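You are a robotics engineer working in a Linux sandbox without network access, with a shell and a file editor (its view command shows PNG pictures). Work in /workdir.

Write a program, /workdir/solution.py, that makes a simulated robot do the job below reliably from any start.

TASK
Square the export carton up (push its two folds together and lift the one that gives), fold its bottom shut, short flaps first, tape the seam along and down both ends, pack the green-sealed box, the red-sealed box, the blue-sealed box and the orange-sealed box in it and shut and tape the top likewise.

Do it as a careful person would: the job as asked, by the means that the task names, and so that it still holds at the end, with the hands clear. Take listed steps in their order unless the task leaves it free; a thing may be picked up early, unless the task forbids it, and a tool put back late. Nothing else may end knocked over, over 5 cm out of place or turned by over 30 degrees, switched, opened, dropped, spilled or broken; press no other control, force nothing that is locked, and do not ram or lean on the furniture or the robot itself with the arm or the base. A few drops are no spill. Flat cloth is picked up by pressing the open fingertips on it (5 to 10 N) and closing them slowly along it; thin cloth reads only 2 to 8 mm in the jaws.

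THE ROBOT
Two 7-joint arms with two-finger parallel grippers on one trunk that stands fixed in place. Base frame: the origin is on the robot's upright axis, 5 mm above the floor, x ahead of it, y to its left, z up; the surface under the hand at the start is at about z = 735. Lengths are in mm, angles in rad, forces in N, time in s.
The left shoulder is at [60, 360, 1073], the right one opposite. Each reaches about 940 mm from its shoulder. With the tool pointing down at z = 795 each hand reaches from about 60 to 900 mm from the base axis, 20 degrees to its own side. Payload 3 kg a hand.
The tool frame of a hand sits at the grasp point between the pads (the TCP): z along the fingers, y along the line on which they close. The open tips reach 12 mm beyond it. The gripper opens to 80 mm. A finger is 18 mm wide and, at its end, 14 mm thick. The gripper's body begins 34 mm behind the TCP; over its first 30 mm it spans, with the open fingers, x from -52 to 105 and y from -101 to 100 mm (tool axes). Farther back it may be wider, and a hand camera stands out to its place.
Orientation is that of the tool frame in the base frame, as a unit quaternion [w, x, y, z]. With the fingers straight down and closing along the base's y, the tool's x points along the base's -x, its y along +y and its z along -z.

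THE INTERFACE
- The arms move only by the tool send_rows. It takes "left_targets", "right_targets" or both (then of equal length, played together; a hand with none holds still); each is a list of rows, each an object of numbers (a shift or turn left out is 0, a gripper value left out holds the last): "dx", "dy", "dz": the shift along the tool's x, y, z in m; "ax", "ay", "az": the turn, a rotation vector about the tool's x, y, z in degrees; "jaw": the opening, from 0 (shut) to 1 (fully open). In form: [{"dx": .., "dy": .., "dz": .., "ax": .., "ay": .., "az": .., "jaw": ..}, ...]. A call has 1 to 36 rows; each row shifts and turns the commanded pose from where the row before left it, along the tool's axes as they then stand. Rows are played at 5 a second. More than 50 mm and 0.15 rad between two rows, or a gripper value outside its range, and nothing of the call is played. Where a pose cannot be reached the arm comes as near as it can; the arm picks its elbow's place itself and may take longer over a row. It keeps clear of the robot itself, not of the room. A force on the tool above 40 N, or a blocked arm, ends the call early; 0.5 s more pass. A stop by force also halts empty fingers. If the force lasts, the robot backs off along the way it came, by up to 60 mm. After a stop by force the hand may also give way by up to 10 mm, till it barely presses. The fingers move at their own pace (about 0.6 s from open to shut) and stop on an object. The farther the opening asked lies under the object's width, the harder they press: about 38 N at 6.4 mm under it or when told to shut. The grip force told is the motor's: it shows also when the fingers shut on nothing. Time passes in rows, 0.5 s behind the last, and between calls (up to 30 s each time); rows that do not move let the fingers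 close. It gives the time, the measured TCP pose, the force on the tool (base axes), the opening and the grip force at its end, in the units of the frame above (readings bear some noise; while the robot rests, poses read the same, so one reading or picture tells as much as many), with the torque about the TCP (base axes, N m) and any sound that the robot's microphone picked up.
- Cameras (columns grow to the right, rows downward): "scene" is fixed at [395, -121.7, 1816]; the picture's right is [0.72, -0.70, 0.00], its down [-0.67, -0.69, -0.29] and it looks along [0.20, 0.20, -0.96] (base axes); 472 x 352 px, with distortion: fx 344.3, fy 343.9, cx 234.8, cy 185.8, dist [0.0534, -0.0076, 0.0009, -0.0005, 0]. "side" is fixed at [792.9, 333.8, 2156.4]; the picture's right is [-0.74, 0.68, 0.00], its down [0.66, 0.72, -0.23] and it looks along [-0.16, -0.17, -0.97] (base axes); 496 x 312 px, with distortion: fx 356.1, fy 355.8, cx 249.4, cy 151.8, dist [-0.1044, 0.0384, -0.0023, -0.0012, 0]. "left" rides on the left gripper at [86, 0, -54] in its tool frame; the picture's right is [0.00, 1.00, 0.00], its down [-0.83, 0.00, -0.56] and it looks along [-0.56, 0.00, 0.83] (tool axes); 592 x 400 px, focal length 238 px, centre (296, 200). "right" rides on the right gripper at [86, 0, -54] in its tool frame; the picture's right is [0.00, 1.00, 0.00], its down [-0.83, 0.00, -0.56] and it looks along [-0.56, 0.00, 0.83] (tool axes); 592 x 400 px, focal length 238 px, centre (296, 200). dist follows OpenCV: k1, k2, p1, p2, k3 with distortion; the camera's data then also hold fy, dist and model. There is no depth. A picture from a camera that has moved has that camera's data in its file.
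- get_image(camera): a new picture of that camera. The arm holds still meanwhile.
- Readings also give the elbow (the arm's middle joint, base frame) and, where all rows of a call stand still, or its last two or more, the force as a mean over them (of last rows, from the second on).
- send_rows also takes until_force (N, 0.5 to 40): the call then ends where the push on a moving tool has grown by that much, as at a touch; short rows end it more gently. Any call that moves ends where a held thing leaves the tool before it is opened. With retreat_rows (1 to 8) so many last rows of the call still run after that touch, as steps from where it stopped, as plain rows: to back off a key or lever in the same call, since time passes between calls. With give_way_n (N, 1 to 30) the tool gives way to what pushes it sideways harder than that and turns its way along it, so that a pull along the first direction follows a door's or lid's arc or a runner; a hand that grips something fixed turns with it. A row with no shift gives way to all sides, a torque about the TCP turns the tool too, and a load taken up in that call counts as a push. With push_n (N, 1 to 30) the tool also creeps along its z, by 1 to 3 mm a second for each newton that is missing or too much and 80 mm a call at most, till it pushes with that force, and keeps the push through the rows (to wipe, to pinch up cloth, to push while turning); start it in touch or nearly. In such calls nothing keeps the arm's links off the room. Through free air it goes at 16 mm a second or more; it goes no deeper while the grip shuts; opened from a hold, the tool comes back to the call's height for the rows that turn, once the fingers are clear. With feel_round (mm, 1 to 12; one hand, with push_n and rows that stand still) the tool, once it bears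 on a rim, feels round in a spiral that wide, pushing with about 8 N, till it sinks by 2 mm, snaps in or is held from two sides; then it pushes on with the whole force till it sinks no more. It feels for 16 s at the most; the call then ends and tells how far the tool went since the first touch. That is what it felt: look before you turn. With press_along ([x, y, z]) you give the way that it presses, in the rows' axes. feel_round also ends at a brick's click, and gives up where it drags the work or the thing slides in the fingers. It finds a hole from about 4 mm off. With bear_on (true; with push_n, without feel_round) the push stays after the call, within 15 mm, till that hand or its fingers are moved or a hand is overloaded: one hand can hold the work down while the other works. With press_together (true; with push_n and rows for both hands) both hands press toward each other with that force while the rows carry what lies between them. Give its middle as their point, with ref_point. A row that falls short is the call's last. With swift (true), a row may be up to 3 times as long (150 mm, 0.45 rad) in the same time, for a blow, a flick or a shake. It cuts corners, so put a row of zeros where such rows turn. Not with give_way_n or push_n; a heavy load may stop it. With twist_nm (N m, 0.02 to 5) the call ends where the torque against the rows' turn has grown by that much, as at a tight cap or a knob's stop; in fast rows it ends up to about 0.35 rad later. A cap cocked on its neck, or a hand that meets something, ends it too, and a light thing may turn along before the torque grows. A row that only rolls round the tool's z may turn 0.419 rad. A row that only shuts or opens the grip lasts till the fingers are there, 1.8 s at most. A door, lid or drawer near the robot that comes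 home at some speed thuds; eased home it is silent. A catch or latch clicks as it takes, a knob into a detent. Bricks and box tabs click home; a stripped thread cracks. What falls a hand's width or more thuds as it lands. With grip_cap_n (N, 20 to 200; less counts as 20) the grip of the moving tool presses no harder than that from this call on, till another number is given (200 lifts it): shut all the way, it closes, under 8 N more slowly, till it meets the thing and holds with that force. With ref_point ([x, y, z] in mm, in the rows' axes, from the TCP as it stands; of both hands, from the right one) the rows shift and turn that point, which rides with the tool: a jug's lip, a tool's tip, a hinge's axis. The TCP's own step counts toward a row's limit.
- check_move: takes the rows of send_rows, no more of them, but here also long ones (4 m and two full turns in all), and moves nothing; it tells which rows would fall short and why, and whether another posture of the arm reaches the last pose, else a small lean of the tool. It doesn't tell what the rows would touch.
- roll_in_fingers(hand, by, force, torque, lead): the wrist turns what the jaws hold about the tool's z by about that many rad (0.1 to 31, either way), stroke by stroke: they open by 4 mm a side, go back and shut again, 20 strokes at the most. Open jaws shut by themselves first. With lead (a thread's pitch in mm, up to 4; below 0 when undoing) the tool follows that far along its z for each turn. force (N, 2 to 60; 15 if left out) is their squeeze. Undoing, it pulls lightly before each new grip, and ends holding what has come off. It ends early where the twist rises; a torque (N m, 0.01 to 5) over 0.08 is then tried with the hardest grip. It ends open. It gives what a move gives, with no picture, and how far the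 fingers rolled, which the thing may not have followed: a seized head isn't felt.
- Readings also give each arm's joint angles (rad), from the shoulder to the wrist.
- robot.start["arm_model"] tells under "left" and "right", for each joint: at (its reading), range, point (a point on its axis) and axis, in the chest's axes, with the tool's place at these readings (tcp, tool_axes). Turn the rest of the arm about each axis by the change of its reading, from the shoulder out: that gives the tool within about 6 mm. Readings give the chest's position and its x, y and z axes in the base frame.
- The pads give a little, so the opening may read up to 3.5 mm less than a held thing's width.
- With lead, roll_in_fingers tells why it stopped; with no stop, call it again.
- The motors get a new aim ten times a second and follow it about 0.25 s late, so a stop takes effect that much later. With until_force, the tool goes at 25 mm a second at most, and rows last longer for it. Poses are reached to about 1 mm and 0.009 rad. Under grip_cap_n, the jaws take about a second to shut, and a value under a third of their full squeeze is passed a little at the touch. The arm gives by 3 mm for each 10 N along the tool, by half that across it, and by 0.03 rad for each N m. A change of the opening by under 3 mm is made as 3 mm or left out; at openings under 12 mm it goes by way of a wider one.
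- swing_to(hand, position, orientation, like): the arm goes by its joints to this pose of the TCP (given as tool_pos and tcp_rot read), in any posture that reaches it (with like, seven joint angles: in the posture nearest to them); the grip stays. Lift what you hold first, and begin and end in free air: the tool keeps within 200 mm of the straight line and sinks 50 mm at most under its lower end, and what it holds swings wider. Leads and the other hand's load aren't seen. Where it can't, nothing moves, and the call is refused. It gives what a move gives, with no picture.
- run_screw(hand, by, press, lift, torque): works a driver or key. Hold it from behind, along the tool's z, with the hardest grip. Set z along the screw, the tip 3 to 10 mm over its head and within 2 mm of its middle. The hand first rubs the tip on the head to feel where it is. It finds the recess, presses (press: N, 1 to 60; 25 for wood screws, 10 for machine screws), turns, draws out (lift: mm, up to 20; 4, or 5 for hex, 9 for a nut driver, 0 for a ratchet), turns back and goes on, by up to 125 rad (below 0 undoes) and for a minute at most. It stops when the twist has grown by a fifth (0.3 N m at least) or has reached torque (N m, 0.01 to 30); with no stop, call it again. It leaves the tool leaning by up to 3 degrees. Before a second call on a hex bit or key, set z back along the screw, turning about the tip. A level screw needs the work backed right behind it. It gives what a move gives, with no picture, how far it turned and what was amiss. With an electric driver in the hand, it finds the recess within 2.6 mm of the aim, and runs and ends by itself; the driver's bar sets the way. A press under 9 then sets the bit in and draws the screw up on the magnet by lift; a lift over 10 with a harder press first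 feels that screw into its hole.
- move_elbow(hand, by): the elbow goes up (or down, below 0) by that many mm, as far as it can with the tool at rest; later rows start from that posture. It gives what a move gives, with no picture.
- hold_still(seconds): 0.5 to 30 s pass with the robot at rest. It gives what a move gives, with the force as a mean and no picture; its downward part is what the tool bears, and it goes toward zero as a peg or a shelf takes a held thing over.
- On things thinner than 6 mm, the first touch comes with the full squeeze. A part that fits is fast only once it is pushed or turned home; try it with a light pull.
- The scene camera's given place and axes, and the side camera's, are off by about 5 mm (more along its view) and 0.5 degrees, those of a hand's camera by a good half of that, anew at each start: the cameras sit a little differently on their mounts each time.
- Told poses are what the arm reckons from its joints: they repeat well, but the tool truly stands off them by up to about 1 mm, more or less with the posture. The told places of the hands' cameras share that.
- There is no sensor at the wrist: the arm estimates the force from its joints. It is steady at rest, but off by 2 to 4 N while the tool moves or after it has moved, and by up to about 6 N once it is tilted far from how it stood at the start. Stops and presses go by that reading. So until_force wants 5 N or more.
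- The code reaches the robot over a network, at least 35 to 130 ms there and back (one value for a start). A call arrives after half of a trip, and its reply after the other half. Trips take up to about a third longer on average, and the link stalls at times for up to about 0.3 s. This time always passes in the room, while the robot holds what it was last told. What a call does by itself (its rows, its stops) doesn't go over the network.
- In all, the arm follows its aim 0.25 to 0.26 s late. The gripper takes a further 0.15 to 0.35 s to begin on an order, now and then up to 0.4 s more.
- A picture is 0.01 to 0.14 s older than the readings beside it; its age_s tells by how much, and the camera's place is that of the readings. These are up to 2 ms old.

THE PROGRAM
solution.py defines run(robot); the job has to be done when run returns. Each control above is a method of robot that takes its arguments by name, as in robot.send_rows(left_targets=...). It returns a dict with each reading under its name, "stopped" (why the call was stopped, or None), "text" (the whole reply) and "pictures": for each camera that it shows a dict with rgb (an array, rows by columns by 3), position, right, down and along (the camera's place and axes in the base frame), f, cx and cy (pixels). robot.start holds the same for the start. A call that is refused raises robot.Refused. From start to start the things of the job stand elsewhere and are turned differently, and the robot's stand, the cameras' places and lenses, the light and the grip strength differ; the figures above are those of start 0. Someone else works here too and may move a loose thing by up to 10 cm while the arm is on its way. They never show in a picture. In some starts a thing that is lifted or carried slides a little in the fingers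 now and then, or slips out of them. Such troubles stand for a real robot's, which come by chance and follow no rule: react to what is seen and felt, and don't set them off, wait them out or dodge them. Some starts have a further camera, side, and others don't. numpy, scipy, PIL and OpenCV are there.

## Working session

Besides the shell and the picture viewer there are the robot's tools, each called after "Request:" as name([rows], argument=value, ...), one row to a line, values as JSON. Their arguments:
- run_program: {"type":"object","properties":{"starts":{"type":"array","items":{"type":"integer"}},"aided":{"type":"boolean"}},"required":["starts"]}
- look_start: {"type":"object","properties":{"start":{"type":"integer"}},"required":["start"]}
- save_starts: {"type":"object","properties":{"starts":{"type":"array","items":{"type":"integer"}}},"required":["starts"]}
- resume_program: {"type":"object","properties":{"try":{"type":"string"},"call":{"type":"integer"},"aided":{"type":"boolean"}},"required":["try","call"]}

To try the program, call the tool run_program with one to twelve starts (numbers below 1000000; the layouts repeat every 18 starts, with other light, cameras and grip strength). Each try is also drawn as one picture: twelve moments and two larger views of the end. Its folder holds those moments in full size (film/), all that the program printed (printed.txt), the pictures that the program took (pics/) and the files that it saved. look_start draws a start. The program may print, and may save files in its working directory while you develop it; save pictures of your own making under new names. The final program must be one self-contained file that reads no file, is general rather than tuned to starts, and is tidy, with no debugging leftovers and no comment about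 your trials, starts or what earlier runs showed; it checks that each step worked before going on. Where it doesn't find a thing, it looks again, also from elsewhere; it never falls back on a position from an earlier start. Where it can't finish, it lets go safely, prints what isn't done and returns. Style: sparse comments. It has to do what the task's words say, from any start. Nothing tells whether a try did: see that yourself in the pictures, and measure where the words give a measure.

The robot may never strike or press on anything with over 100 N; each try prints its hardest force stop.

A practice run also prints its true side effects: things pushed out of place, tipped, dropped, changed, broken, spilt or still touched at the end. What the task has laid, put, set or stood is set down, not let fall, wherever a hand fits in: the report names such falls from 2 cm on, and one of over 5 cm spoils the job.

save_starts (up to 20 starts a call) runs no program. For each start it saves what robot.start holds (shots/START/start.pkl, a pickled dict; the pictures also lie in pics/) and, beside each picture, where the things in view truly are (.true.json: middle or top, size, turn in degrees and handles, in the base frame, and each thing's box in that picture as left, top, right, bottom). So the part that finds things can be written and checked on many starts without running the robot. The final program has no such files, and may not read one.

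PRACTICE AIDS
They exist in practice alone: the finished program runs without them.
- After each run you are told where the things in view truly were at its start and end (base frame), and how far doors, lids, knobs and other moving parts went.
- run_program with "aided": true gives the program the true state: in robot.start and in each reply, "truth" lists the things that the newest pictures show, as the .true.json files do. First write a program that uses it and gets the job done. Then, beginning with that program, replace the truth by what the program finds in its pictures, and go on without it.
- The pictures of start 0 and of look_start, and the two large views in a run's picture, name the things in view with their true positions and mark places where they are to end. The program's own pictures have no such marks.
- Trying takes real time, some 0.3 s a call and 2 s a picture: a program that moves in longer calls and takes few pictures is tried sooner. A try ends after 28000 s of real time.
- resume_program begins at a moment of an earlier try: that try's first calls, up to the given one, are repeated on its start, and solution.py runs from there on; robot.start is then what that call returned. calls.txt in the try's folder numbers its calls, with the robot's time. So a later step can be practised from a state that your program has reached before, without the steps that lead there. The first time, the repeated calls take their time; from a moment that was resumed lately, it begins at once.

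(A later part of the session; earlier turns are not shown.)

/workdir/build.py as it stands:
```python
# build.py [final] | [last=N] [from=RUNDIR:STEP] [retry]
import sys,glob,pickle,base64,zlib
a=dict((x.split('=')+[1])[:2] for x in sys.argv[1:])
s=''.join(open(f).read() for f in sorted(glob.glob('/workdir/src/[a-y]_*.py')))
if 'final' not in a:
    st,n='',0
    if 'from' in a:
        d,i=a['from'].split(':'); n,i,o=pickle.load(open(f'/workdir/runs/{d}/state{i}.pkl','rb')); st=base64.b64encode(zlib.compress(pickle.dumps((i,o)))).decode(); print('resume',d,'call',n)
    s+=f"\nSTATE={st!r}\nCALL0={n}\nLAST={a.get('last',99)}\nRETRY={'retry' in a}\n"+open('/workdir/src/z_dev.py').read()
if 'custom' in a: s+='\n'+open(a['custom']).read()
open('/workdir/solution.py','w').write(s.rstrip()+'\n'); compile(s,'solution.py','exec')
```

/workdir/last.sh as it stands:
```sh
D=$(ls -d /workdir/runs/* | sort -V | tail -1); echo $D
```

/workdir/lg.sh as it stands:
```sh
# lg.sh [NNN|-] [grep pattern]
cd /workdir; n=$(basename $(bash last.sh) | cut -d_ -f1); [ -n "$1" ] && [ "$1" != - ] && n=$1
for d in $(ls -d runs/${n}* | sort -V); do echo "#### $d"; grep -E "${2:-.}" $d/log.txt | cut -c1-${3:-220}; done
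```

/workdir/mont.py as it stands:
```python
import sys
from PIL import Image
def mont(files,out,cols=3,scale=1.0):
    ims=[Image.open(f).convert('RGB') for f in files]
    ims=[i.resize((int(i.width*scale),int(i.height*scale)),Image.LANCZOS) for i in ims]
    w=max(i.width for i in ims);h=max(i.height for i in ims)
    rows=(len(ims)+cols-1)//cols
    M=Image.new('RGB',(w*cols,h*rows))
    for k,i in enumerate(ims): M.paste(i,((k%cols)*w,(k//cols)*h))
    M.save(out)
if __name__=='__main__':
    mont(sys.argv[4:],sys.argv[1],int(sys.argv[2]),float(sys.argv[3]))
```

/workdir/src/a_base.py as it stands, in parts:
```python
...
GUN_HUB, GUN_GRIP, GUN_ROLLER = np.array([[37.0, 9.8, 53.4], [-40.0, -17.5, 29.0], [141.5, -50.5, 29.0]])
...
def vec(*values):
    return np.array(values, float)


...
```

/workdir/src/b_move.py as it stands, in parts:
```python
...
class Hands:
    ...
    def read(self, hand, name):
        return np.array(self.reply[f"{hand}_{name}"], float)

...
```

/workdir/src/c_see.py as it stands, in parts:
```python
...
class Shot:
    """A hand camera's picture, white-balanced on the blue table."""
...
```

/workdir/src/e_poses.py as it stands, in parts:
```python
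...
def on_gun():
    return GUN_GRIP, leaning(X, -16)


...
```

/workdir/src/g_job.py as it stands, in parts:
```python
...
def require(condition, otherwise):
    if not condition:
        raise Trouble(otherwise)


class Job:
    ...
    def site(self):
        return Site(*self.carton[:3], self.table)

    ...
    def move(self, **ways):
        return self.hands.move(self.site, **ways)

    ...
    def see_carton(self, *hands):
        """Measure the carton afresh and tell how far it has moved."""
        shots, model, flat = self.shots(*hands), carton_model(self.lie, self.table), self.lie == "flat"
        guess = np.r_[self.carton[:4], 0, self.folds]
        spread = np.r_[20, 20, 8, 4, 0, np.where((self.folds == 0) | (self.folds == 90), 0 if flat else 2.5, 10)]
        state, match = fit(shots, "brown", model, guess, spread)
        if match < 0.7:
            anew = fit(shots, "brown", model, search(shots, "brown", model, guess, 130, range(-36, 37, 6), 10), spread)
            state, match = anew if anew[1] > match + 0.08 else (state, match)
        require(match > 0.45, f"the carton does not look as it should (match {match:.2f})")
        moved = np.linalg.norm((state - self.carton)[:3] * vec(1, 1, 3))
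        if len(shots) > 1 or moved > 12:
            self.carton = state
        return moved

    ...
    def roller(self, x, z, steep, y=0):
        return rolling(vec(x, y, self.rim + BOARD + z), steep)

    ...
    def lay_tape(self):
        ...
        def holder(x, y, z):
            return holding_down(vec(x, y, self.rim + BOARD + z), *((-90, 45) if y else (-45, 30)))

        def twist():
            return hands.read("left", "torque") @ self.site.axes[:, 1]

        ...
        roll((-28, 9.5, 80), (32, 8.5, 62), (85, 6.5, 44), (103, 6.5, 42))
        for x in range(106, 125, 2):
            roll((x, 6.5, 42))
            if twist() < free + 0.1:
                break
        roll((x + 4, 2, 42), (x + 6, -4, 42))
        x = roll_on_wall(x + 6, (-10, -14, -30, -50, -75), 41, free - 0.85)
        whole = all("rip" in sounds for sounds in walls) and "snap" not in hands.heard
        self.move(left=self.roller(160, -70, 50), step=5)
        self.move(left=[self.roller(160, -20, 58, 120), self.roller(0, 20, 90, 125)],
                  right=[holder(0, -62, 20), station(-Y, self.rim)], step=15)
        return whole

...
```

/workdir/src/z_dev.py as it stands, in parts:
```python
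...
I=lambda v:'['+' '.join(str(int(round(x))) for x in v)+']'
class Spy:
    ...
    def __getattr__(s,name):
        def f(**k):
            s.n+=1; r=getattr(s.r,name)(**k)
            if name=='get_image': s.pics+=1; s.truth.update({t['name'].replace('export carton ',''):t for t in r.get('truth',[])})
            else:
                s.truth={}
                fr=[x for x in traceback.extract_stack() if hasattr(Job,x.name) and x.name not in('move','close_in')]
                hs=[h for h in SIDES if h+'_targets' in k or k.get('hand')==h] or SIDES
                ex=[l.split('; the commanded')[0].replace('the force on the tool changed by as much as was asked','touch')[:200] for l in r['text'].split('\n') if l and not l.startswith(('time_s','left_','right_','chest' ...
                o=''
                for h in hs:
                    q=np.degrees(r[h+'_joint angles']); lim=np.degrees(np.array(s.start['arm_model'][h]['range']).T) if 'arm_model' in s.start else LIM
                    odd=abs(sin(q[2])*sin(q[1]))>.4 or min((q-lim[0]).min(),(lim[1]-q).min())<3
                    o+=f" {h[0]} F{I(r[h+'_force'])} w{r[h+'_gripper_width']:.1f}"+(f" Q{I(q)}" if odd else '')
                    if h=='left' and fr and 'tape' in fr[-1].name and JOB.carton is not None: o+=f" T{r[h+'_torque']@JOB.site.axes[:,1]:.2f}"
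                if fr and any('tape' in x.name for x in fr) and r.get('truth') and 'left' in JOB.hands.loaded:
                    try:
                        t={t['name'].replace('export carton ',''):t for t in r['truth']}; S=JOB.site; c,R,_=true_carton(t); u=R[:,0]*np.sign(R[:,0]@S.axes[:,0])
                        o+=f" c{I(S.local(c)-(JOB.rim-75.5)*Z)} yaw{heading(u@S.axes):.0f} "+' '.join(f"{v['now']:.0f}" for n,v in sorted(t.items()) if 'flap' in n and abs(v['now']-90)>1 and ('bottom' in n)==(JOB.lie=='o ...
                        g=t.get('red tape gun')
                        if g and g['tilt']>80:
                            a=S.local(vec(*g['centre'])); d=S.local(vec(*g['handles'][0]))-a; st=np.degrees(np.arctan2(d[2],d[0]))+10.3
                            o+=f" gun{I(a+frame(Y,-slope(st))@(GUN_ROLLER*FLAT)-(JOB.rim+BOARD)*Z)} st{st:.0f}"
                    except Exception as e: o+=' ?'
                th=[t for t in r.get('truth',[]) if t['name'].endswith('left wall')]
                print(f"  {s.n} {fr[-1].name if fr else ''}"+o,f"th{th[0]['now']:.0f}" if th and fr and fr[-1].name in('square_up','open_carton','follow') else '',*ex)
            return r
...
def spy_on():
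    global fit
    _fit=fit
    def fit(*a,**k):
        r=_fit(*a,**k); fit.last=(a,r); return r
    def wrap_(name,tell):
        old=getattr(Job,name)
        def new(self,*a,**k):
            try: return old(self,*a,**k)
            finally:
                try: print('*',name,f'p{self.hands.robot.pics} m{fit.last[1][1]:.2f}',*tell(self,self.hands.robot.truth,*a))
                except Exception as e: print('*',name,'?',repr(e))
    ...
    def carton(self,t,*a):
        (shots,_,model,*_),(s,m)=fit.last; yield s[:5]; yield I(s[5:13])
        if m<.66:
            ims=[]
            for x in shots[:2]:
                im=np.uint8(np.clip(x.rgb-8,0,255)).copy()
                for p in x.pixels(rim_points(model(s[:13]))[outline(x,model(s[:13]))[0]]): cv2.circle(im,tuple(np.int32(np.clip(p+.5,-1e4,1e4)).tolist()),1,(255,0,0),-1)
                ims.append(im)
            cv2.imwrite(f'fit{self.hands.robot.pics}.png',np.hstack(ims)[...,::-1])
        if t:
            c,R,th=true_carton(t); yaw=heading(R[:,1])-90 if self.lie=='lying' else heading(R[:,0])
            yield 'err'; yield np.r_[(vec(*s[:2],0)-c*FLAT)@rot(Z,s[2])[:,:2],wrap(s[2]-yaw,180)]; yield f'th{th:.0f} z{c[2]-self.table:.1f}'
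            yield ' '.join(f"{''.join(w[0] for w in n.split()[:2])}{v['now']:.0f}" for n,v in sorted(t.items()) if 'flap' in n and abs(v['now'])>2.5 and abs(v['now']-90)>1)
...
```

Request:
resume_program(try="059_start0", call=113, aided=true)

```text
start 0: the program ran to its end; ended at 810 s after 192 calls; force stops 1, the hardest at 42 N; side effects: ship front top is still touched; ship gun is still touched; picture: runs/064_start0/film.png
truly, at the start (base frame, mm): green-sealed box middle [736.0, -183.0, 802.0], turned 87.0 degrees; export carton inside top [621.0, 240.0, 813.0], turned -119.0 degrees; red-sealed box middle [678.0, -178.0, 802.0], turned 87.0 degrees; blue-sealed box middle [620.0, -177.0, 802.0], turned 87.0 degrees; orange-sealed box middle [562.0, -172.0, 802.0], turned 87.0 degrees; export carton left bottom flap middle [600.0, 286.0, 743.0], turned to 0.0 degrees (shut 90.0, open 0.0); export carton front bottom flap middle [582.0, 262.0, 737.0], turned to 0.0 degrees (shut 90.0, open 0.0); export carton left wall middle [696.0, 233.0, 743.0], turned to 2.0 degrees (shut 90.0, open 0.0); ribbed foam stand middle [649.0, -178.0, 752.0], turned 87.0 degrees; export carton back bottom flap middle [510.0, 131.0, 746.0], turned to 0.0 degrees (shut 90.0, open 0.0); export carton back wall middle [609.0, 76.0, 746.0], turned to 178.0 degrees (shut 90.0, open 0.0); export carton left top flap middle [793.0, 180.0, 743.0], turned to 0.0 degrees (shut 90.0, open 0.0); export carton front top flap middle [781.0, 152.0, 737.0], turned to 0.0 degrees (shut 90.0, open 0.0); export carton right bottom flap middle [499.0, 102.0, 739.0], turned to -0.0 degrees (shut 90.0, open 0.0); export carton right wall middle [595.0, 49.0, 739.0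], turned to 2.0 degrees (shut 90.0, open 0.0); red tape gun middle [667.0, 492.0, 764.0], turned 3.0 degrees
truly, at the end (base frame, mm): export carton middle [461.0, -7.0, 812.0], turned 165.0 degrees; green-sealed box middle [497.0, 121.0, 805.0], turned 165.0 degrees; red-sealed box middle [491.0, 97.0, 805.0], turned -15.0 degrees; blue-sealed box middle [488.0, 72.0, 805.0], turned -15.0 degrees; orange-sealed box middle [476.0, 28.0, 805.0], turned -15.0 degrees; export carton front top flap middle [471.0, 30.0, 888.0], turned to 90.0 degrees (shut 90.0, open 0.0); red tape gun middle [663.0, 20.0, 1025.0], turned 165.0 degrees; export carton right top flap middle [414.0, 87.0, 884.0], turned to 89.7 degrees (shut 90.0, open 0.0); export carton left top flap middle [546.0, 49.0, 884.0], turned to 89.7 degrees (shut 90.0, open 0.0); export carton back top flap middle [489.0, 105.0, 888.0], turned to 89.9 degrees (shut 90.0, open 0.0); export carton right wall middle [377.0, 96.0, 812.0], turned to 89.0 degrees (shut 90.0, open 0.0); export carton back wall middle [499.0, 142.0, 812.0], turned to 91.0 degrees (shut 90.0, open 0.0); export carton front bottom flap middle [471.0, 30.0, 737.0], turned to 90.0 degrees (shut 90.0, open 0.0); export carton right bottom flap middle [414.0, 87.0, 740.0], turned to 89.7 degrees (shut 90.0, open 0.0); export carton left bottom flap middle [546.0, 49.0, 740.0], turned to 89.7 degrees (shut 90.0, open 0.0); export carton back bottom flap middle [489.0, 105.0, 737.0], turned to 90.0 degrees (shut 90.0, open 0.0)
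truly, parts that move: export carton left bottom flap turns from 90 (shut) to 0 (open) degrees: 0 at the start, 0 to 90 on the way, 89.7 at the end; export carton front bottom flap turns from 90 (shut) to 0 (open) degrees: 0 at the start, 0 to 90.3 on the way, 90 at the end; export carton left wall turns from 90 (shut) to 0 (open) degrees: 2 at the start, 2 to 89.2 on the way, 89 at the end; export carton back bottom flap turns from 90 (shut) to 0 (open) degrees: 0 at the start, 0 to 90.3 on the way, 90 at the end; export carton back wall turns from 90 (shut) to 0 (open) degrees: 178 at the start, 90.8 to 178 on the way, 91 at the end; export carton left top flap turns from 90 (shut) to 0 (open) degrees: 0 at the start, 0 to 100.5 on the way, 89.7 at the end; export carton front top flap turns from 90 (shut) to 0 (open) degrees: 0 at the start, -91.6 to 90.2 on the way, 90 at the end; export carton right bottom flap turns from 90 (shut) to 0 (open) degrees: -0 at the start, -0 to 90 on the way, 89.7 at the end
```

```bash
cd /workdir && bash lg.sh | sed -n '/snap\|put_gun\|FAIL/,$p'
```

```text
  151 lay_tape l F[2 -4 -4] w22.0 T0.01 r F[2 -2 0] w80.0 c[0 -2 1] yaw0  gun[-2 127 20] st90  heard: snap
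  152 tape l F[0 -2 -4] w22.0 T0.48 c[0 -2 1] yaw0  
== 10 put the tape gun back call 152 t 414.9 
  153 put_gun_back l F[0 -1 -2] w22.0 
  154 put_gun_back l F[1 0 -2] w22.0 
  155 put_gun_back l F[1 0 2] w50.0 
  156 put_gun_back l F[-1 2 2] w50.0 
== 11 turn the carton over call 156 t 424.6 
  157 stations l F[0 -2 3] w80.0 r F[2 1 0] w80.0 
* see_carton p6 m0.62 [480.6  70.7 -16.5  89.4   0. ] [90 90 90 90 4 3 3 4] err [ 0.2  0.2 -0.4] th89 z151.3 
  160 turn_over l F[1 -4 2] w80.0 
  161 turn_over r F[-1 0 0] w80.0 
  162 turn_over l F[0 -4 1] w60.0 r F[0 -1 0] w40.5 
  163 turn_over l F[2 -4 0] w60.0 r F[-1 0 0] w9.2 
  164 turn_over l F[2 7 0] w60.0 r F[-3 -11 -2] w0.0 
  165 turn_over l F[4 8 -2] w60.0 r F[-2 -10 -1] w0.0 
  166 turn_over l F[4 8 -1] w60.0 r F[-3 -11 0] w0.0 
  167 turn_over l F[2 8 6] w60.0 r F[-2 -10 1] w0.0 
  168 turn_over l F[1 -3 0] w60.0 r F[-1 1 0] w0.0 
  169 turn_over l F[2 -4 0] w60.0 r F[0 0 1] w0.0 
  170 turn_over l F[-1 0 0] w60.0 
  171 turn_over r F[0 2 0] w0.0 
  172 stations l F[0 0 2] w80.0 r F[0 1 0] w79.9 
* see_carton p8 m0.50 [481.8  71.1 -15.3  89.3   0. ] [90 90 90 90 1 3 0 1] err [0.4 0.  0.9] th89 z77.4 
== 12 spread the long top flaps call 174 t 467.0 
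  175 stations l F[0 -1 2] w80.0 r F[1 0 0] w79.9 
* see_carton p10 m0.48 [481.9  71.4 -15.1  89.5   0. ] [90 90 90 90 1 3 0 1] err [0.4 0.3 1.1] th89 z77.4 
  178 spread_long_flaps l F[-1 -1 2] w60.0 r F[0 0 2] w60.0 
  179 spread_long_flaps l F[0 -4 6] w60.0 r F[1 2 5] w60.0 
  180 spread_long_flaps l F[0 -1 6] w60.0 r F[1 2 4] w60.0 
  181 spread_long_flaps l F[0 0 1] w60.0 r F[2 -2 0] w60.0 
  182 stations l F[1 -1 1] w80.0 r F[0 1 0] w79.9 
* see_carton p12 m0.64 [480.5  71.2 -15.5  89.1   0. ] [90 90 90 90 -50 2 -51 1] err [-0.2 -0.3 -0. ] th89 z77.4 bt-51 ft-51
== 13 pack the green-sealed box call 184 t 484.1 
  185 pack l F[-1 -1 2] w80.0 
  186 view_from_above r F[0 0 1] w79.9 
* see_box p13 m0.93 green [736 -183 865 87] err [-0.3 -0.2  0. ]
  188 pack r F[1 1 0] w45.9 
  189 pack r F[1 -2 2] w45.9 
  190 pack r F[1 -2 2] w24.0 
  191 pack r F[0 -2 -2] w24.0 
  192 pack r F[2 0 1] w24.0 
* see_carton p14 m0.82 [483.4  67.5 -16.9  86.4   0. ] [90 90 90 90 -51 1 -52 -1] err [ 3.7 -3.  -1.4] th89 z77.1 bt-51 ft-51
  194 pack r F[2 0 -2] w24.0 
  195 pack r F[2 -2 -1] w24.0 
  196 pack r F[3 0 -2] w24.0 
  197 feel_down r F[-1 -2 2] w24.0 
  198 pack r F[0 -1 -1] w29.0 
  199 pack r F[2 -2 -1] w29.0 
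== 14 pack the red-sealed box call 200 t 520.0 
  201 pack l F[1 -2 1] w80.0 
  202 view_from_above r F[1 0 -1] w79.8 
* see_box p16 m0.98 red [679 -178 865 87] err [ 0.4 -0.6  0. ]
  204 pack r F[1 0 -1] w45.8 
  205 pack r F[0 -2 0] w45.8 
  206 pack r F[0 -2 0] w23.6 
  207 pack r F[3 -1 -1] w23.6 
  208 pack r F[1 -1 -2] w23.6 
* see_carton p17 m0.72 [483.4  67.6 -16.5  86.9   0. ] [90 90 90 90 -50 1 -52 -1] err [ 3.7 -3.  -1. ] th89 z77.1 bt-51 ft-51
  210 pack r F[1 -2 -1] w23.6 
  211 pack r F[0 -1 -1] w23.6 
  212 pack r F[1 1 -2] w23.6 
  213 feel_down r F[-2 0 2] w23.6 
  214 pack r F[-1 -1 3] w28.6 
  215 pack r F[3 -3 -2] w28.6 
== 15 pack the blue-sealed box call 216 t 556.1 
  217 pack l F[-1 0 1] w80.0 
  218 view_from_above r F[0 0 1] w79.6 
* see_box p19 m0.88 blue [620 -177 865 87] err [-0.2 -0.4  0. ]
  220 pack r F[2 -1 1] w45.6 
  221 pack r F[1 0 0] w45.6 
  222 pack r F[0 0 0] w24.1 
  223 pack r F[0 0 0] w24.1 
  224 pack r F[-1 -2 0] w24.1 
* see_carton p20 m0.76 [483.3  67.9 -16.5  87.    0. ] [90 90 90 90 -51 1 -52 -1] err [ 3.2 -2.8 -0.9] th89 z77.3 bt-51 ft-51
  226 pack r F[0 -2 1] w24.1 
  227 pack r F[2 0 -1] w24.1 
  228 pack r F[0 0 -1] w24.1 
  229 feel_down r F[0 -2 4] w24.1 
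  230 pack r F[-1 -1 3] w29.1 
  231 pack r F[1 0 0] w29.1 
== 16 pack the orange-sealed box call 232 t 591.0 
  233 pack l F[0 -1 1] w80.0 
  234 view_from_above r F[1 -1 0] w80.0 
* see_box p22 m0.82 orange [562 -172 865 87] err [-0.  -0.5  0. ]
  236 pack r F[1 -1 1] w46.0 
  237 pack r F[2 -3 2] w46.0 
  238 pack r F[1 -3 3] w24.1 
  239 pack r F[2 -1 -1] w24.1 
  240 pack r F[1 1 -2] w24.1 
* see_carton p23 m0.77 [483.5  68.4 -16.7  86.8   0. ] [90 90 90 90 -51 1 -52 0] err [ 3.3 -2.2 -1.2] th89 z77.3 bt-51 ft-51
  242 pack r F[0 -1 -1] w24.0 
  243 pack r F[2 -1 -1] w24.0 
  244 pack r F[2 -1 1] w24.0 
  245 feel_down r F[1 -4 1] w24.0  stopped in row 7 (right hand): touch
  246 pack r F[2 -4 1] w29.0 
  247 pack r F[2 -2 0] w29.0 
== 17 fold the short top flaps call 248 t 624.5 
  249 stations l F[1 0 0] w80.0 r F[1 -2 -1] w80.0 
* see_carton p26 m0.62 [480.7  71.7 -15.5  89.1   0. ] [90 90 90 90 -50 1 -51 1] err [-0.2  0.2  0.1] th89 z77.4 bt-51 ft-51
  252 fold_short_flaps l F[0 1 0] w60.0 r F[0 -1 0] w59.0 
  253 fold_short_flaps l F[3 -2 9] w60.0 r F[-4 1 8] w59.1 
  254 fold_short_flaps l F[-3 2 15] w60.0 r F[0 0 4] w58.9 
  255 fold_short_flaps l F[-1 -1 2] w80.0 r F[0 -1 0] w80.0 
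  256 stations l F[1 -1 1] w80.0 r F[0 0 2] w80.0 
* see_carton p28 m0.77 [480.9  71.2 -15.6  89.5   0. ] [90 90 90 90 -50 62 -51 63] err [ 0.5 -0.4  0.2] th89 z77.4 bt-51 ft-51 lt60 rt60
== 18 fold the long top flaps call 258 t 675.6 
  259 stations l F[1 -1 1] w80.0 r F[0 0 2] w80.0 
* see_carton p30 m0.76 [480.9  71.1 -15.8  89.3   0. ] [90 90 90 90 -50 62 -50 63] err [ 0.6 -0.5  0.1] th89 z77.4 bt-51 ft-51 lt60 rt60
  262 fold_long_flaps l F[0 -2 2] w80.0 r F[2 2 1] w59.0 
  263 fold_long_flaps l F[2 5 10] w80.0 
  264 fold_long_flaps r F[-1 -2 6] w59.0 
  265 fold_long_flaps l F[1 -1 1] w60.0 
  266 fold_long_flaps l F[1 0 6] w60.0 
  267 fold_long_flaps l F[-1 -4 8] w60.0 r F[1 2 6] w58.9 
  268 fold_long_flaps l F[-1 -4 6] w60.0 r F[1 3 6] w58.9 
  269 fold_long_flaps l F[-1 -1 0] w60.0 r F[0 -2 0] w59.0 
  270 stations l F[0 -1 1] w80.0 r F[1 1 -1] w80.0 
* see_carton p32 m0.46 [480.9  67.7 -15.2  89.5   0. ] [90 90 90 90 46 80 49 80] err [0.8 0.2 0.1] th89 z77.4 bt47 ft49 lt88 rt88
== 19 tape the top call 272 t 732.6 
  273 stations l F[1 -1 1] w80.0 r F[1 0 0] w80.0 
* see_carton p34 m0.46 [481.2  67.7 -15.6  89.5   0. ] [90 90 90 90 46 80 48 80] err [ 1.1  0.2 -0.3] th89 z77.4 bt47 ft49 lt88 rt88
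  276 over_gun l F[1 0 2] w80.0 
* see_gun p35 m0.77 [666.2 493.4   3.3] err [ 0.1 -0.6  0.3] z29.0
  278 take_gun l F[0 0 0] w50.0 
  279 take_gun l F[-1 0 1] w50.0 
  280 take_gun l F[-1 1 0] w22.0 
  281 take_gun l F[0 1 -4] w22.0 c[-1 0 1] yaw0 47 49 88 88 
  282 tape l F[1 0 -4] w22.0 T0.35 c[-1 0 1] yaw0 47 49 88 88 
  283 lay_tape l F[2 -3 -4] w22.0 T0.04 c[-1 0 1] yaw0 47 49 88 88 gun[-132 125 22] st90 
* see_carton p36 m0.97 [480.7  71.3 -15.4  88.6   0. ] [90 90 90 90 49 80 45 80] err [-0.3  3.6 -0.1] th89 z77.4 bt47 ft49 lt88 rt88
  285 lay_tape r F[1 0 1] w80.0 c[-1 0 1] yaw0 47 49 88 88 gun[-132 125 22] st90 
  286 lay_tape r F[-1 1 14] w79.4 c[-1 0 1] yaw0  gun[-134 124 22] st90 
  287 lay_tape l F[1 -3 -5] w22.0 Q[-37 -33 50 167 91 100 -155] T0.06 c[-1 0 1] yaw0  gun[-125 -1 -68] st98 
  288 lay_tape l F[-6 -1 -4] w22.1 T1.06 c[-1 0 1] yaw0  gun[-123 -1 -71] st96  heard: rip
  289 lay_tape l F[-6 -2 -4] w22.1 T0.96 c[-1 0 1] yaw0  gun[-123 0 -70] st96 
  290 lay_tape l F[-4 -2 -4] w22.1 Q[-36 -37 47 166 90 103 -149] T0.94 c[-1 0 1] yaw0  gun[-121 0 -40] st97  heard: rip
  291 lay_tape l F[-4 -2 -4] w22.1 Q[-34 -43 42 165 90 107 -144] T0.80 c[-1 0 1] yaw0  gun[-122 -1 -8] st97  heard: rip
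  292 lay_tape l F[0 -3 -6] w22.0 T0.00 c[-1 0 1] yaw0  gun[-62 -1 12] st88  heard: rip
  293 lay_tape r F[0 -2 -1] w80.0 c[-1 0 1] yaw0  gun[-62 -1 13] st89 
  294 lay_tape r F[-2 -1 14] w79.9 c[-1 0 1] yaw0  gun[-62 -1 12] st88 
  295 lay_tape l F[-1 -3 2] w22.0 T0.27 c[-1 0 1] yaw0  gun[-7 0 11] st72  heard: snap, rip
  296 lay_tape l F[1 -3 0] w21.9 Q[-29 34 52 103 53 75 -85] T0.20 c[-1 0 1] yaw0  gun[47 0 10] st56  heard: rip, rip, rip
  297 lay_tape l F[0 -2 -3] w22.0 Q[-14 55 44 72 44 83 -63] T-0.14 c[-1 0 1] yaw0  gun[103 0 12] st42  heard: rip, rip, rip
  298 lay_tape l F[1 -2 -3] w22.0 Q[-14 56 44 71 44 83 -62] T-0.27 c[-1 0 1] yaw0  gun[107 1 10] st42 
  299 lay_tape l F[4 -3 4] w22.0 Q[-13 58 43 68 43 83 -62] T0.01 c[-1 0 1] yaw0  gun[113 1 5] st42 
  300 lay_tape l F[9 -5 14] w21.9 Q[-12 59 43 66 43 84 -60] T0.56 c[-1 0 1] yaw0  gun[112 1 4] st40 
  301 lay_tape l F[18 -8 25] w21.9 Q[-12 58 43 67 43 83 -61] T0.19 c[-1 0 1] yaw0  gun[113 2 4] st41 
  302 lay_tape l F[1 -4 0] w22.0 Q[-12 58 43 67 43 83 -61] T-0.21 c[-1 0 1] yaw0  gun[114 2 4] st41  stopped in row 4 (left hand): the force on the tool passed its limit at 42 N (the readings are from after the stop)
FAILED tape the top Trouble('stopped in row 4 (left hand): the force on the tool passed its limit at 42 N (the readings are from after the stop); the commanded pose is now the measured one')
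```

```bash
cd /workdir && python3 mont.py v/a.png 1 1 runs/064_start0/fit10.png runs/064_start0/fit34.png
```

```text
(no output)
```

View /workdir/v/a.png

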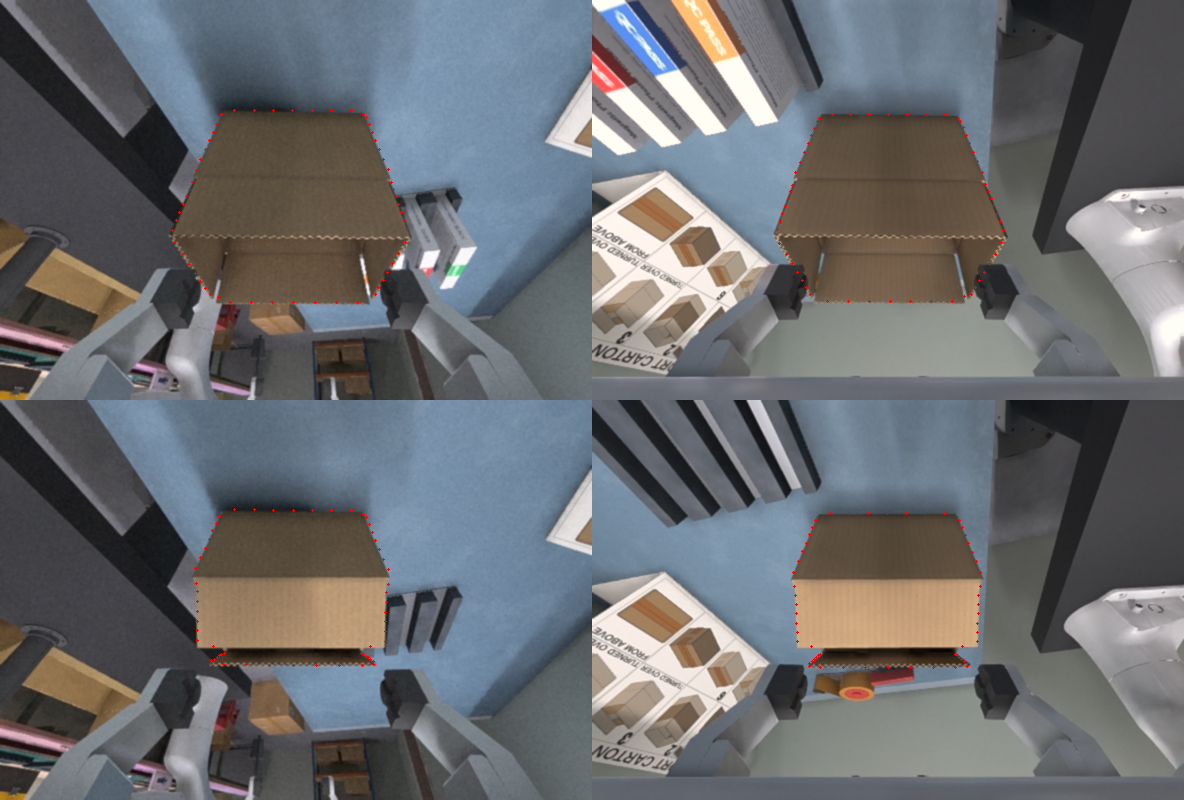

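```bash
cd /workdir && python3 - <<'E'
p='src/g_job.py'; s=open(p).read()
a=s.index("        def twist():"); b=s.index("        self.move(left=self.roller(160, -70, 50), step=5)")
s=s[:a]+'''        def loads():
            """The push on the roller: along the seam, from the twist on the hand, and upward."""
            return vec(hands.read("left", "torque") @ self.site.axes[:, 1] / -0.165, hands.read("left", "force")[2])

        def roll(*track):
            self.move(left=[self.roller(*place) for place in track], step=3, turn=2)
            return loads() - free

        def roll_pressing(track, way, push, gain):
            """Follow the track (x, z, steep), bending it one way to keep up the push. Gives the last place."""
            before, shift = len(hands.heard), 0 * X
            for place in track:
                shift[way] += np.clip(gain * (roll(place + shift)[way] - push), -4, 4)
            sounds.append(hands.heard[before:])
            return track[-1] + shift

        self.move(left=self.roller(-135, 20, 90, 125), step=25, turn=5)
        self.see_carton("right")
        self.move(right=holder(40, 0, 80))
        self.move(right=holder(40, 0, -6), step=8)
        self.move(left=[self.roller(-132, -20, 92, 60), self.roller(-128, -70, 97)], step=15)
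        free, sounds, hands.heard = loads(), [], ""
        x = roll_pressing([(-114, z, 99) for z in (-70, -68, -40, -8)], 0, -5.2, 1.2)[0]
        roll((x, 1, 99), (x + 2, 7, 98), (x + 6, 11, 97))
        z = roll_pressing([(x, 10, 88 - (x + 65) / 5) for x in (-100, -98, -94, -82, -65)], 1, 8, 0.3)[1]
        self.move(right=[holder(40, 0, 40), holder(0, -62, 25)], step=15)
        self.move(right=holder(0, -62, -6), step=5)
        x, z, _ = roll_pressing(np.linspace((-55, z, 86), (100, z - 2.5, 42), 8), 1, 7.5, 0.3)
        x, z = x + 8, z - 1
        while z > -8 and x < 135:
            x, z = (x + 2.5, z) if roll((x, z, 42))[1] > 4.5 else (x + 1.2, z - 3.5)
        roll_pressing([(x, z, 41) for z in (-11, -15, -30, -50, -75)], 0, 5.2, 1.2)
        whole = all("rip" in heard for heard in sounds) and "snap" not in hands.heard
'''+s[b:]
s=s.replace("require(match > 0.45, f\"the carton does","require(match > 0.3, f\"the carton does")
open(p,'w').write(s)
p='src/z_dev.py'; s=open(p).read()
s=s.replace("        if m<.66:","        pickle.dump(([(x.place,x.eye.gain,x.eye.mount,x.hand) for x in shots],fit.last[0][3],fit.last[0][4],s,self.lie,self.table,t),open(f'see{self.hands.robot.pics}.pkl','wb'))\n        if m<.4:")
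s=s.replace("    _fit=fit\n","    _fit=fit; _init=Shot.__init__\n    def init(s,p,e,h): _init(s,p,e,h); s.hand=h\n    Shot.__init__=init\n")
s=s.replace("""                        if g and g['tilt']>80:""","""                        if g: P=np.array(r['left_tool_pos']); G=Rotation.from_quat(np.roll(r['left_tcp_rot'],-1)).as_matrix()@on_gun()[1].T; o+=f" in{I((vec(*g['centre'])-P)@G+GUN_GRIP-29*Z)}"
                        if g and g['tilt']>80:""")
open(p,'w').write(s)
E
cat > sm.sh <<'E'
# summary of logs: sm.sh [NNN]
bash /workdir/lg.sh ${1:--} 'Trying|FAILED|DONE|Error|thud|limit|blocked|out of reach|== 4' 230
E
python3 build.py retry
```

```text
(no output)
```

Request:
run_program(starts=[1,2,3,4], aided=true)

```text
start 1: the program ran to its end; ended at 891 s after 335 calls; force stops 0; side effects: none; picture: runs/065_start1/film.png
truly, at the start (base frame, mm): green-sealed box middle [706.0, 67.0, 799.0], turned -170.0 degrees; export carton inside top [573.0, 449.0, 811.0], turned -114.0 degrees; red-sealed box middle [715.0, 10.0, 799.0], turned -170.0 degrees; blue-sealed box middle [727.0, -47.0, 799.0], turned -170.0 degrees; orange-sealed box middle [735.0, -105.0, 799.0], turned -170.0 degrees; export carton back bottom flap middle [472.0, 330.0, 743.0], turned to 0.0 degrees (shut 90.0, open 0.0); export carton right bottom flap middle [463.0, 301.0, 736.0], turned to -0.0 degrees (shut 90.0, open 0.0); export carton back wall middle [576.0, 283.0, 743.0], turned to 178.0 degrees (shut 90.0, open 0.0); export carton right wall middle [563.0, 256.0, 736.0], turned to 2.0 degrees (shut 90.0, open 0.0); export carton front bottom flap middle [533.0, 467.0, 734.0], turned to 0.0 degrees (shut 90.0, open 0.0); export carton left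 bottom flap middle [549.0, 493.0, 740.0], turned to 0.0 degrees (shut 90.0, open 0.0); ribbed foam stand middle [722.0, -19.0, 749.0], turned -170.0 degrees; export carton left wall middle [649.0, 448.0, 740.0], turned to 2.0 degrees (shut 90.0, open 0.0); export carton back top flap middle [679.0, 237.0, 743.0], turned to 0.0 degrees (shut 90.0, open 0.0); export carton right top flap middle [664.0, 211.0, 736.0], turned to -0.0 degrees (shut 90.0, open 0.0)
truly, at the end (base frame, mm): export carton middle [419.0, -44.0, 809.0], turned 158.0 degrees; green-sealed box middle [470.0, 75.0, 803.0], turned -22.0 degrees; red-sealed box middle [462.0, 51.0, 803.0], turned -22.0 degrees; blue-sealed box middle [451.0, 27.0, 803.0], turned -23.0 degrees; orange-sealed box middle [435.0, -13.0, 803.0], turned -23.0 degrees; red tape gun middle [618.0, 651.0, 761.0], turned 12.0 degrees; export carton front top flap middle [433.0, -8.0, 885.0], turned to 90.3 degrees (shut 90.0, open 0.0); export carton left top flap middle [511.0, 2.0, 881.0], turned to 90.0 degrees (shut 90.0, open 0.0); export carton right top flap middle [383.0, 54.0, 881.0], turned to 90.0 degrees (shut 90.0, open 0.0); export carton back top flap middle [461.0, 64.0, 885.0], turned to 90.3 degrees (shut 90.0, open 0.0); export carton right wall middle [348.0, 68.0, 809.0], turned to 89.4 degrees (shut 90.0, open 0.0); export carton left wall middle [546.0, -12.0, 809.0], turned to 89.4 degrees (shut 90.0, open 0.0); export carton back wall middle [475.0, 99.0, 809.0], turned to 90.6 degrees (shut 90.0, open 0.0); export carton front bottom flap middle [433.0, -8.0, 734.0], turned to 90.0 degrees (shut 90.0, open 0.0); export carton left bottom flap middle [511.0, 2.0, 738.0], turned to 89.7 degrees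 (shut 90.0, open 0.0); export carton back bottom flap middle [461.0, 64.0, 734.0], turned to 90.0 degrees (shut 90.0, open 0.0)
truly, parts that move: export carton back bottom flap turns from 90 (shut) to 0 (open) degrees: 0 at the start, -92.2 to 90.3 on the way, 90 at the end; export carton right bottom flap turns from 90 (shut) to 0 (open) degrees: -0 at the start, -0 to 140.2 on the way, 89.8 at the end; export carton back wall turns from 90 (shut) to 0 (open) degrees: 178 at the start, 45 to 178 on the way, 90.6 at the end; export carton right wall turns from 90 (shut) to 0 (open) degrees: 2 at the start, 2 to 89.7 on the way, 89.4 at the end; export carton front bottom flap turns from 90 (shut) to 0 (open) degrees: 0 at the start, -91.1 to 90.3 on the way, 90 at the end; export carton left bottom flap turns from 90 (shut) to 0 (open) degrees: 0 at the start, 0 to 141.8 on the way, 89.7 at the end; export carton left wall turns from 90 (shut) to 0 (open) degrees: 2 at the start, 2 to 135 on the way, 89.4 at the end; export carton back top flap turns from 90 (shut) to 0 (open) degrees: 0 at the start, -91.4 to 90.3 on the way, 90.3 at the end

start 2: the program ran to its end; ended at 928 s after 360 calls; force stops 1, the hardest at 40 N; side effects: none; picture: runs/065_start2/film.png
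truly, at the start (base frame, mm): green-sealed box middle [384.0, -212.0, 802.0], turned -74.0 degrees; export carton inside top [536.0, 274.0, 814.0], turned -86.0 degrees; red-sealed box middle [440.0, -198.0, 802.0], turned -74.0 degrees; blue-sealed box middle [495.0, -180.0, 802.0], turned -74.0 degrees; orange-sealed box middle [552.0, -166.0, 802.0], turned -74.0 degrees; ribbed foam stand middle [468.0, -188.0, 752.0], turned -74.0 degrees; export carton left wall middle [603.0, 308.0, 743.0], turned to 2.0 degrees (shut 90.0, open 0.0); export carton back wall middle [614.0, 129.0, 746.0], turned to 178.0 degrees (shut 90.0, open 0.0); export carton left bottom flap middle [494.0, 301.0, 743.0], turned to 0.0 degrees (shut 90.0, open 0.0); export carton left top flap middle [713.0, 315.0, 743.0], turned to 0.0 degrees (shut 90.0, open 0.0); export carton front bottom flap middle [492.0, 271.0, 737.0], turned to 0.0 degrees (shut 90.0, open 0.0); export carton front top flap middle [719.0, 285.0, 737.0], turned to 0.0 degrees (shut 90.0, open 0.0); export carton back bottom flap middle [501.0, 122.0, 746.0], turned to 0.0 degrees (shut 90.0, open 0.0); export carton right wall middle [616.0, 98.0, 739.0], turned to 2.0 degrees (shut 90.0, open 0.0); export carton back top flap middle [728.0, 136.0, 746.0], turned to 0.0 degrees (shut 90.0, open 0.0); export carton right bottom flap middle [507.0, 92.0, 739.0], turned to -0.0 degrees (shut 90.0, open 0.0)
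truly, at the end (base frame, mm): export carton middle [437.0, 41.0, 812.0], turned 161.0 degrees; green-sealed box middle [478.0, 168.0, 806.0], turned 161.0 degrees; export carton inside top [462.0, 114.0, 743.0], turned 161.0 degrees; red-sealed box middle [476.0, 143.0, 806.0], turned -19.0 degrees; blue-sealed box middle [468.0, 120.0, 806.0], turned -19.0 degrees; orange-sealed box middle [453.0, 77.0, 806.0], turned -19.0 degrees; red tape gun middle [577.0, 515.0, 764.0], turned -12.0 degrees; export carton front top flap middle [449.0, 77.0, 888.0], turned to 90.3 degrees (shut 90.0, open 0.0); export carton right top flap middle [397.0, 137.0, 884.0], turned to 90.0 degrees (shut 90.0, open 0.0); export carton left top flap middle [527.0, 91.0, 884.0], turned to 90.0 degrees (shut 90.0, open 0.0); export carton back top flap middle [474.0, 151.0, 888.0], turned to 90.3 degrees (shut 90.0, open 0.0); export carton right wall middle [361.0, 149.0, 812.0], turned to 89.7 degrees (shut 90.0, open 0.0); export carton left wall middle [563.0, 79.0, 812.0], turned to 89.7 degrees (shut 90.0, open 0.0); export carton back wall middle [487.0, 187.0, 812.0], turned to 90.3 degrees (shut 90.0, open 0.0); export carton front bottom flap middle [449.0, 77.0, 737.0], turned to 90.0 degrees (shut 90.0, open 0.0); ribbed foam stand middle [468.0, -188.0, 752.0], turned -74.0 degrees
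truly, parts that move: export carton left wall turns from 90 (shut) to 0 (open) degrees: 2 at the start, 2 to 135 on the way, 89.7 at the end; export carton back wall turns from 90 (shut) to 0 (open) degrees: 178 at the start, 45 to 178 on the way, 90.3 at the end; export carton left bottom flap turns from 90 (shut) to 0 (open) degrees: 0 at the start, 0 to 146.3 on the way, 89.7 at the end; export carton left top flap turns from 90 (shut) to 0 (open) degrees: 0 at the start, 0 to 101.2 on the way, 90 at the end; export carton front bottom flap turns from 90 (shut) to 0 (open) degrees: 0 at the start, -91 to 90.3 on the way, 90 at the end; export carton front top flap turns from 90 (shut) to 0 (open) degrees: 0 at the start, -91.1 to 90.3 on the way, 90.3 at the end; export carton back bottom flap turns from 90 (shut) to 0 (open) degrees: 0 at the start, -92.1 to 90.3 on the way, 90 at the end; export carton right wall turns from 90 (shut) to 0 (open) degrees: 2 at the start, 2 to 90.1 on the way, 89.7 at the end

start 3: the program ran to its end; ended at 176 s after 85 calls; force stops 1, the hardest at 40 N; side effects: none; picture: runs/065_start3/film.png
truly, at the start (base frame, mm): green-sealed box middle [678.0, -236.0, 815.0], turned -39.0 degrees; export carton inside top [626.0, 270.0, 827.0], turned -102.0 degrees; red-sealed box middle [716.0, -192.0, 815.0], turned -39.0 degrees; blue-sealed box middle [751.0, -146.0, 815.0], turned -39.0 degrees; orange-sealed box middle [789.0, -102.0, 815.0], turned -39.0 degrees; export carton front bottom flap middle [583.0, 279.0, 750.0], turned to 0.0 degrees (shut 90.0, open 0.0); export carton left bottom flap middle [593.0, 308.0, 757.0], turned to 0.0 degrees (shut 90.0, open 0.0); export carton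 back bottom flap middle [551.0, 133.0, 759.0], turned to 0.0 degrees (shut 90.0, open 0.0); export carton right bottom flap middle [548.0, 103.0, 753.0], turned to -0.0 degrees (shut 90.0, open 0.0); export carton left wall middle [700.0, 285.0, 757.0], turned to 2.0 degrees (shut 90.0, open 0.0); export carton back wall middle [662.0, 109.0, 759.0], turned to 178.0 degrees (shut 90.0, open 0.0); export carton right wall middle [656.0, 79.0, 753.0], turned to 2.0 degrees (shut 90.0, open 0.0); ribbed foam stand middle [732.0, -169.0, 765.0], turned -39.0 degrees; red tape gun middle [629.0, 495.0, 777.0], turned 15.0 degrees
truly, at the end (base frame, mm): green-sealed box middle [677.0, -236.0, 815.0], turned -39.0 degrees; export carton inside top [379.0, 218.0, 827.0], turned -95.0 degrees; red-sealed box middle [716.0, -192.0, 815.0], turned -39.0 degrees; blue-sealed box middle [756.0, -150.0, 815.0], turned -40.0 degrees; orange-sealed box middle [788.0, -102.0, 815.0], turned -39.0 degrees; export carton left wall middle [451.0, 242.0, 761.0], turned to 5.3 degrees (shut 90.0, open 0.0); export carton back wall middle [436.0, 63.0, 768.0], turned to 174.7 degrees (shut 90.0, open 0.0); export carton left bottom flap middle [342.0, 252.0, 761.0], turned to 0.1 degrees (shut 90.0, open 0.0); export carton right wall middle [434.0, 33.0, 757.0], turned to 5.3 degrees (shut 90.0, open 0.0); export carton back bottom flap middle [323.0, 73.0, 768.0], turned to 0.1 degrees (shut 90.0, open 0.0); export carton right bottom flap middle [324.0, 42.0, 757.0], turned to 0.3 degrees (shut 90.0, open 0.0); export carton front bottom flap middle [335.0, 222.0, 750.0], turned to 0.3 degrees (shut 90.0, open 0.0); export carton left top flap middle [561.0, 233.0, 761.0], turned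 to 0.0 degrees (shut 90.0, open 0.0); export carton back top flap middle [550.0, 54.0, 768.0], turned to -1.0 degrees (shut 90.0, open 0.0); export carton front top flap middle [562.0, 202.0, 750.0], turned to 0.3 degrees (shut 90.0, open 0.0); red tape gun middle [629.0, 495.0, 777.0], turned 15.0 degrees
truly, parts that move: export carton front bottom flap turns from 90 (shut) to 0 (open) degrees: 0 at the start, 0 to 3.5 on the way, 0.3 at the end; export carton left bottom flap turns from 90 (shut) to 0 (open) degrees: 0 at the start, -3 to 0.1 on the way, 0.1 at the end; export carton back bottom flap turns from 90 (shut) to 0 (open) degrees: 0 at the start, 0 to 0.1 on the way, 0.1 at the end; export carton right bottom flap turns from 90 (shut) to 0 (open) degrees: -0 at the start, -0.2 to 0.4 on the way, 0.3 at the end; export carton left wall turns from 90 (shut) to 0 (open) degrees: 2 at the start, 2 to 61.8 on the way, 5.3 at the end; export carton back wall turns from 90 (shut) to 0 (open) degrees: 178 at the start, 118.2 to 178 on the way, 174.7 at the end; export carton right wall turns from 90 (shut) to 0 (open) degrees: 2 at the start, 2 to 18.4 on the way, 5.3 at the end; export carton back top flap turns from 90 (shut) to 0 (open) degrees: 0 at the start, -3 to 0 on the way, -1 at the end

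start 4: the program ran to its end; ended at 82 s after 48 calls; force stops 0; side effects: none; picture: runs/065_start4/film.png
truly, at the start (base frame, mm): green-sealed box middle [700.0, -343.0, 810.0], turned 34.0 degrees; export carton inside top [524.0, 155.0, 821.0], turned -155.0 degrees; red-sealed box middle [670.0, -293.0, 810.0], turned 34.0 degrees; blue-sealed box middle [636.0, -246.0, 810.0], turned 34.0 degrees; orange-sealed box middle [606.0, -197.0, 810.0], turned 34.0 degrees; ribbed foam stand middle [652.0, -270.0, 760.0], turned 34.0 degrees; export carton left wall middle [581.0, 104.0, 751.0], turned to 2.0 degrees (shut 90.0, open 0.0); export carton left bottom flap middle [534.0, 204.0, 751.0], turned to 0.0 degrees (shut 90.0, open 0.0); export carton back top flap middle [465.0, -75.0, 754.0], turned to 0.0 degrees (shut 90.0, open 0.0); export carton front bottom flap middle [505.0, 195.0, 745.0], turned to 0.0 degrees (shut 90.0, open 0.0); export carton right top flap middle [436.0, -84.0, 747.0], turned to -0.0 degrees (shut 90.0, open 0.0); export carton left top flap middle [627.0, 4.0, 751.0], turned to 0.0 degrees (shut 90.0, open 0.0); export carton front top flap middle [601.0, -12.0, 745.0], turned to 0.0 degrees (shut 90.0, open 0.0); export carton back wall middle [417.0, 29.0, 754.0], turned to 178.0 degrees (shut 90.0, open 0.0); export carton back bottom flap middle [369.0, 132.0, 754.0], turned to 0.0 degrees (shut 90.0, open 0.0)
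truly, at the end (base frame, mm): green-sealed box middle [700.0, -343.0, 810.0], turned 34.0 degrees; export carton inside top [611.0, 202.0, 821.0], turned -137.0 degrees; red-sealed box middle [670.0, -293.0, 810.0], turned 34.0 degrees; blue-sealed box middle [636.0, -246.0, 810.0], turned 34.0 degrees; orange-sealed box middle [606.0, -197.0, 810.0], turned 34.0 degrees; export carton left top flap middle [754.0, 90.0, 751.0], turned to 0.4 degrees (shut 90.0, open 0.0); export carton front top flap middle [735.0, 67.0, 745.0], turned to 0.0 degrees (shut 90.0, open 0.0); carton leaflet middle [943.0, 43.0, 876.0], turned -100.0 degrees; export carton left wall middle [680.0, 171.0, 751.0], turned to 2.0 degrees (shut 90.0, open 0.0); export carton back top flap middle [624.0, -35.0, 754.0], turned to 0.0 degrees (shut 90.0, open 0.0); export carton left bottom flap middle [605.0, 252.0, 751.0], turned to 0.4 degrees (shut 90.0, open 0.0); export carton back wall middle [547.0, 49.0, 754.0], turned to 178.0 degrees (shut 90.0, open 0.0); export carton front bottom flap middle [581.0, 234.0, 745.0], turned to -0.0 degrees (shut 90.0, open 0.0); export carton right top flap middle [600.0, -52.0, 747.0], turned to -0.0 degrees (shut 90.0, open 0.0); export carton right wall middle [525.0, 29.0, 747.0], turned to 2.0 degrees (shut 90.0, open 0.0); export carton back bottom flap middle [470.0, 133.0, 754.0], turned to 0.0 degrees (shut 90.0, open 0.0)
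truly, parts that move: export carton left wall turns from 90 (shut) to 0 (open) degrees: 2 at the start, 2 to 2 on the way, 2 at the end; export carton left bottom flap turns from 90 (shut) to 0 (open) degrees: 0 at the start, 0 to 0.4 on the way, 0.4 at the end; export carton back top flap turns from 90 (shut) to 0 (open) degrees: 0 at the start, 0 to 0 on the way, 0 at the end; export carton front bottom flap turns from 90 (shut) to 0 (open) degrees: 0 at the start, 0 to 0 on the way, -0 at the end; export carton right top flap turns from 90 (shut) to 0 (open) degrees: -0 at the start, -0 to -0 on the way, -0 at the end; export carton left top flap turns from 90 (shut) to 0 (open) degrees: 0 at the start, 0 to 0.4 on the way, 0.4 at the end; export carton front top flap turns from 90 (shut) to 0 (open) degrees: 0 at the start, 0 to 0 on the way, 0 at the end; export carton back wall turns from 90 (shut) to 0 (open) degrees: 178 at the start, 178 to 178 on the way, 178 at the end
```

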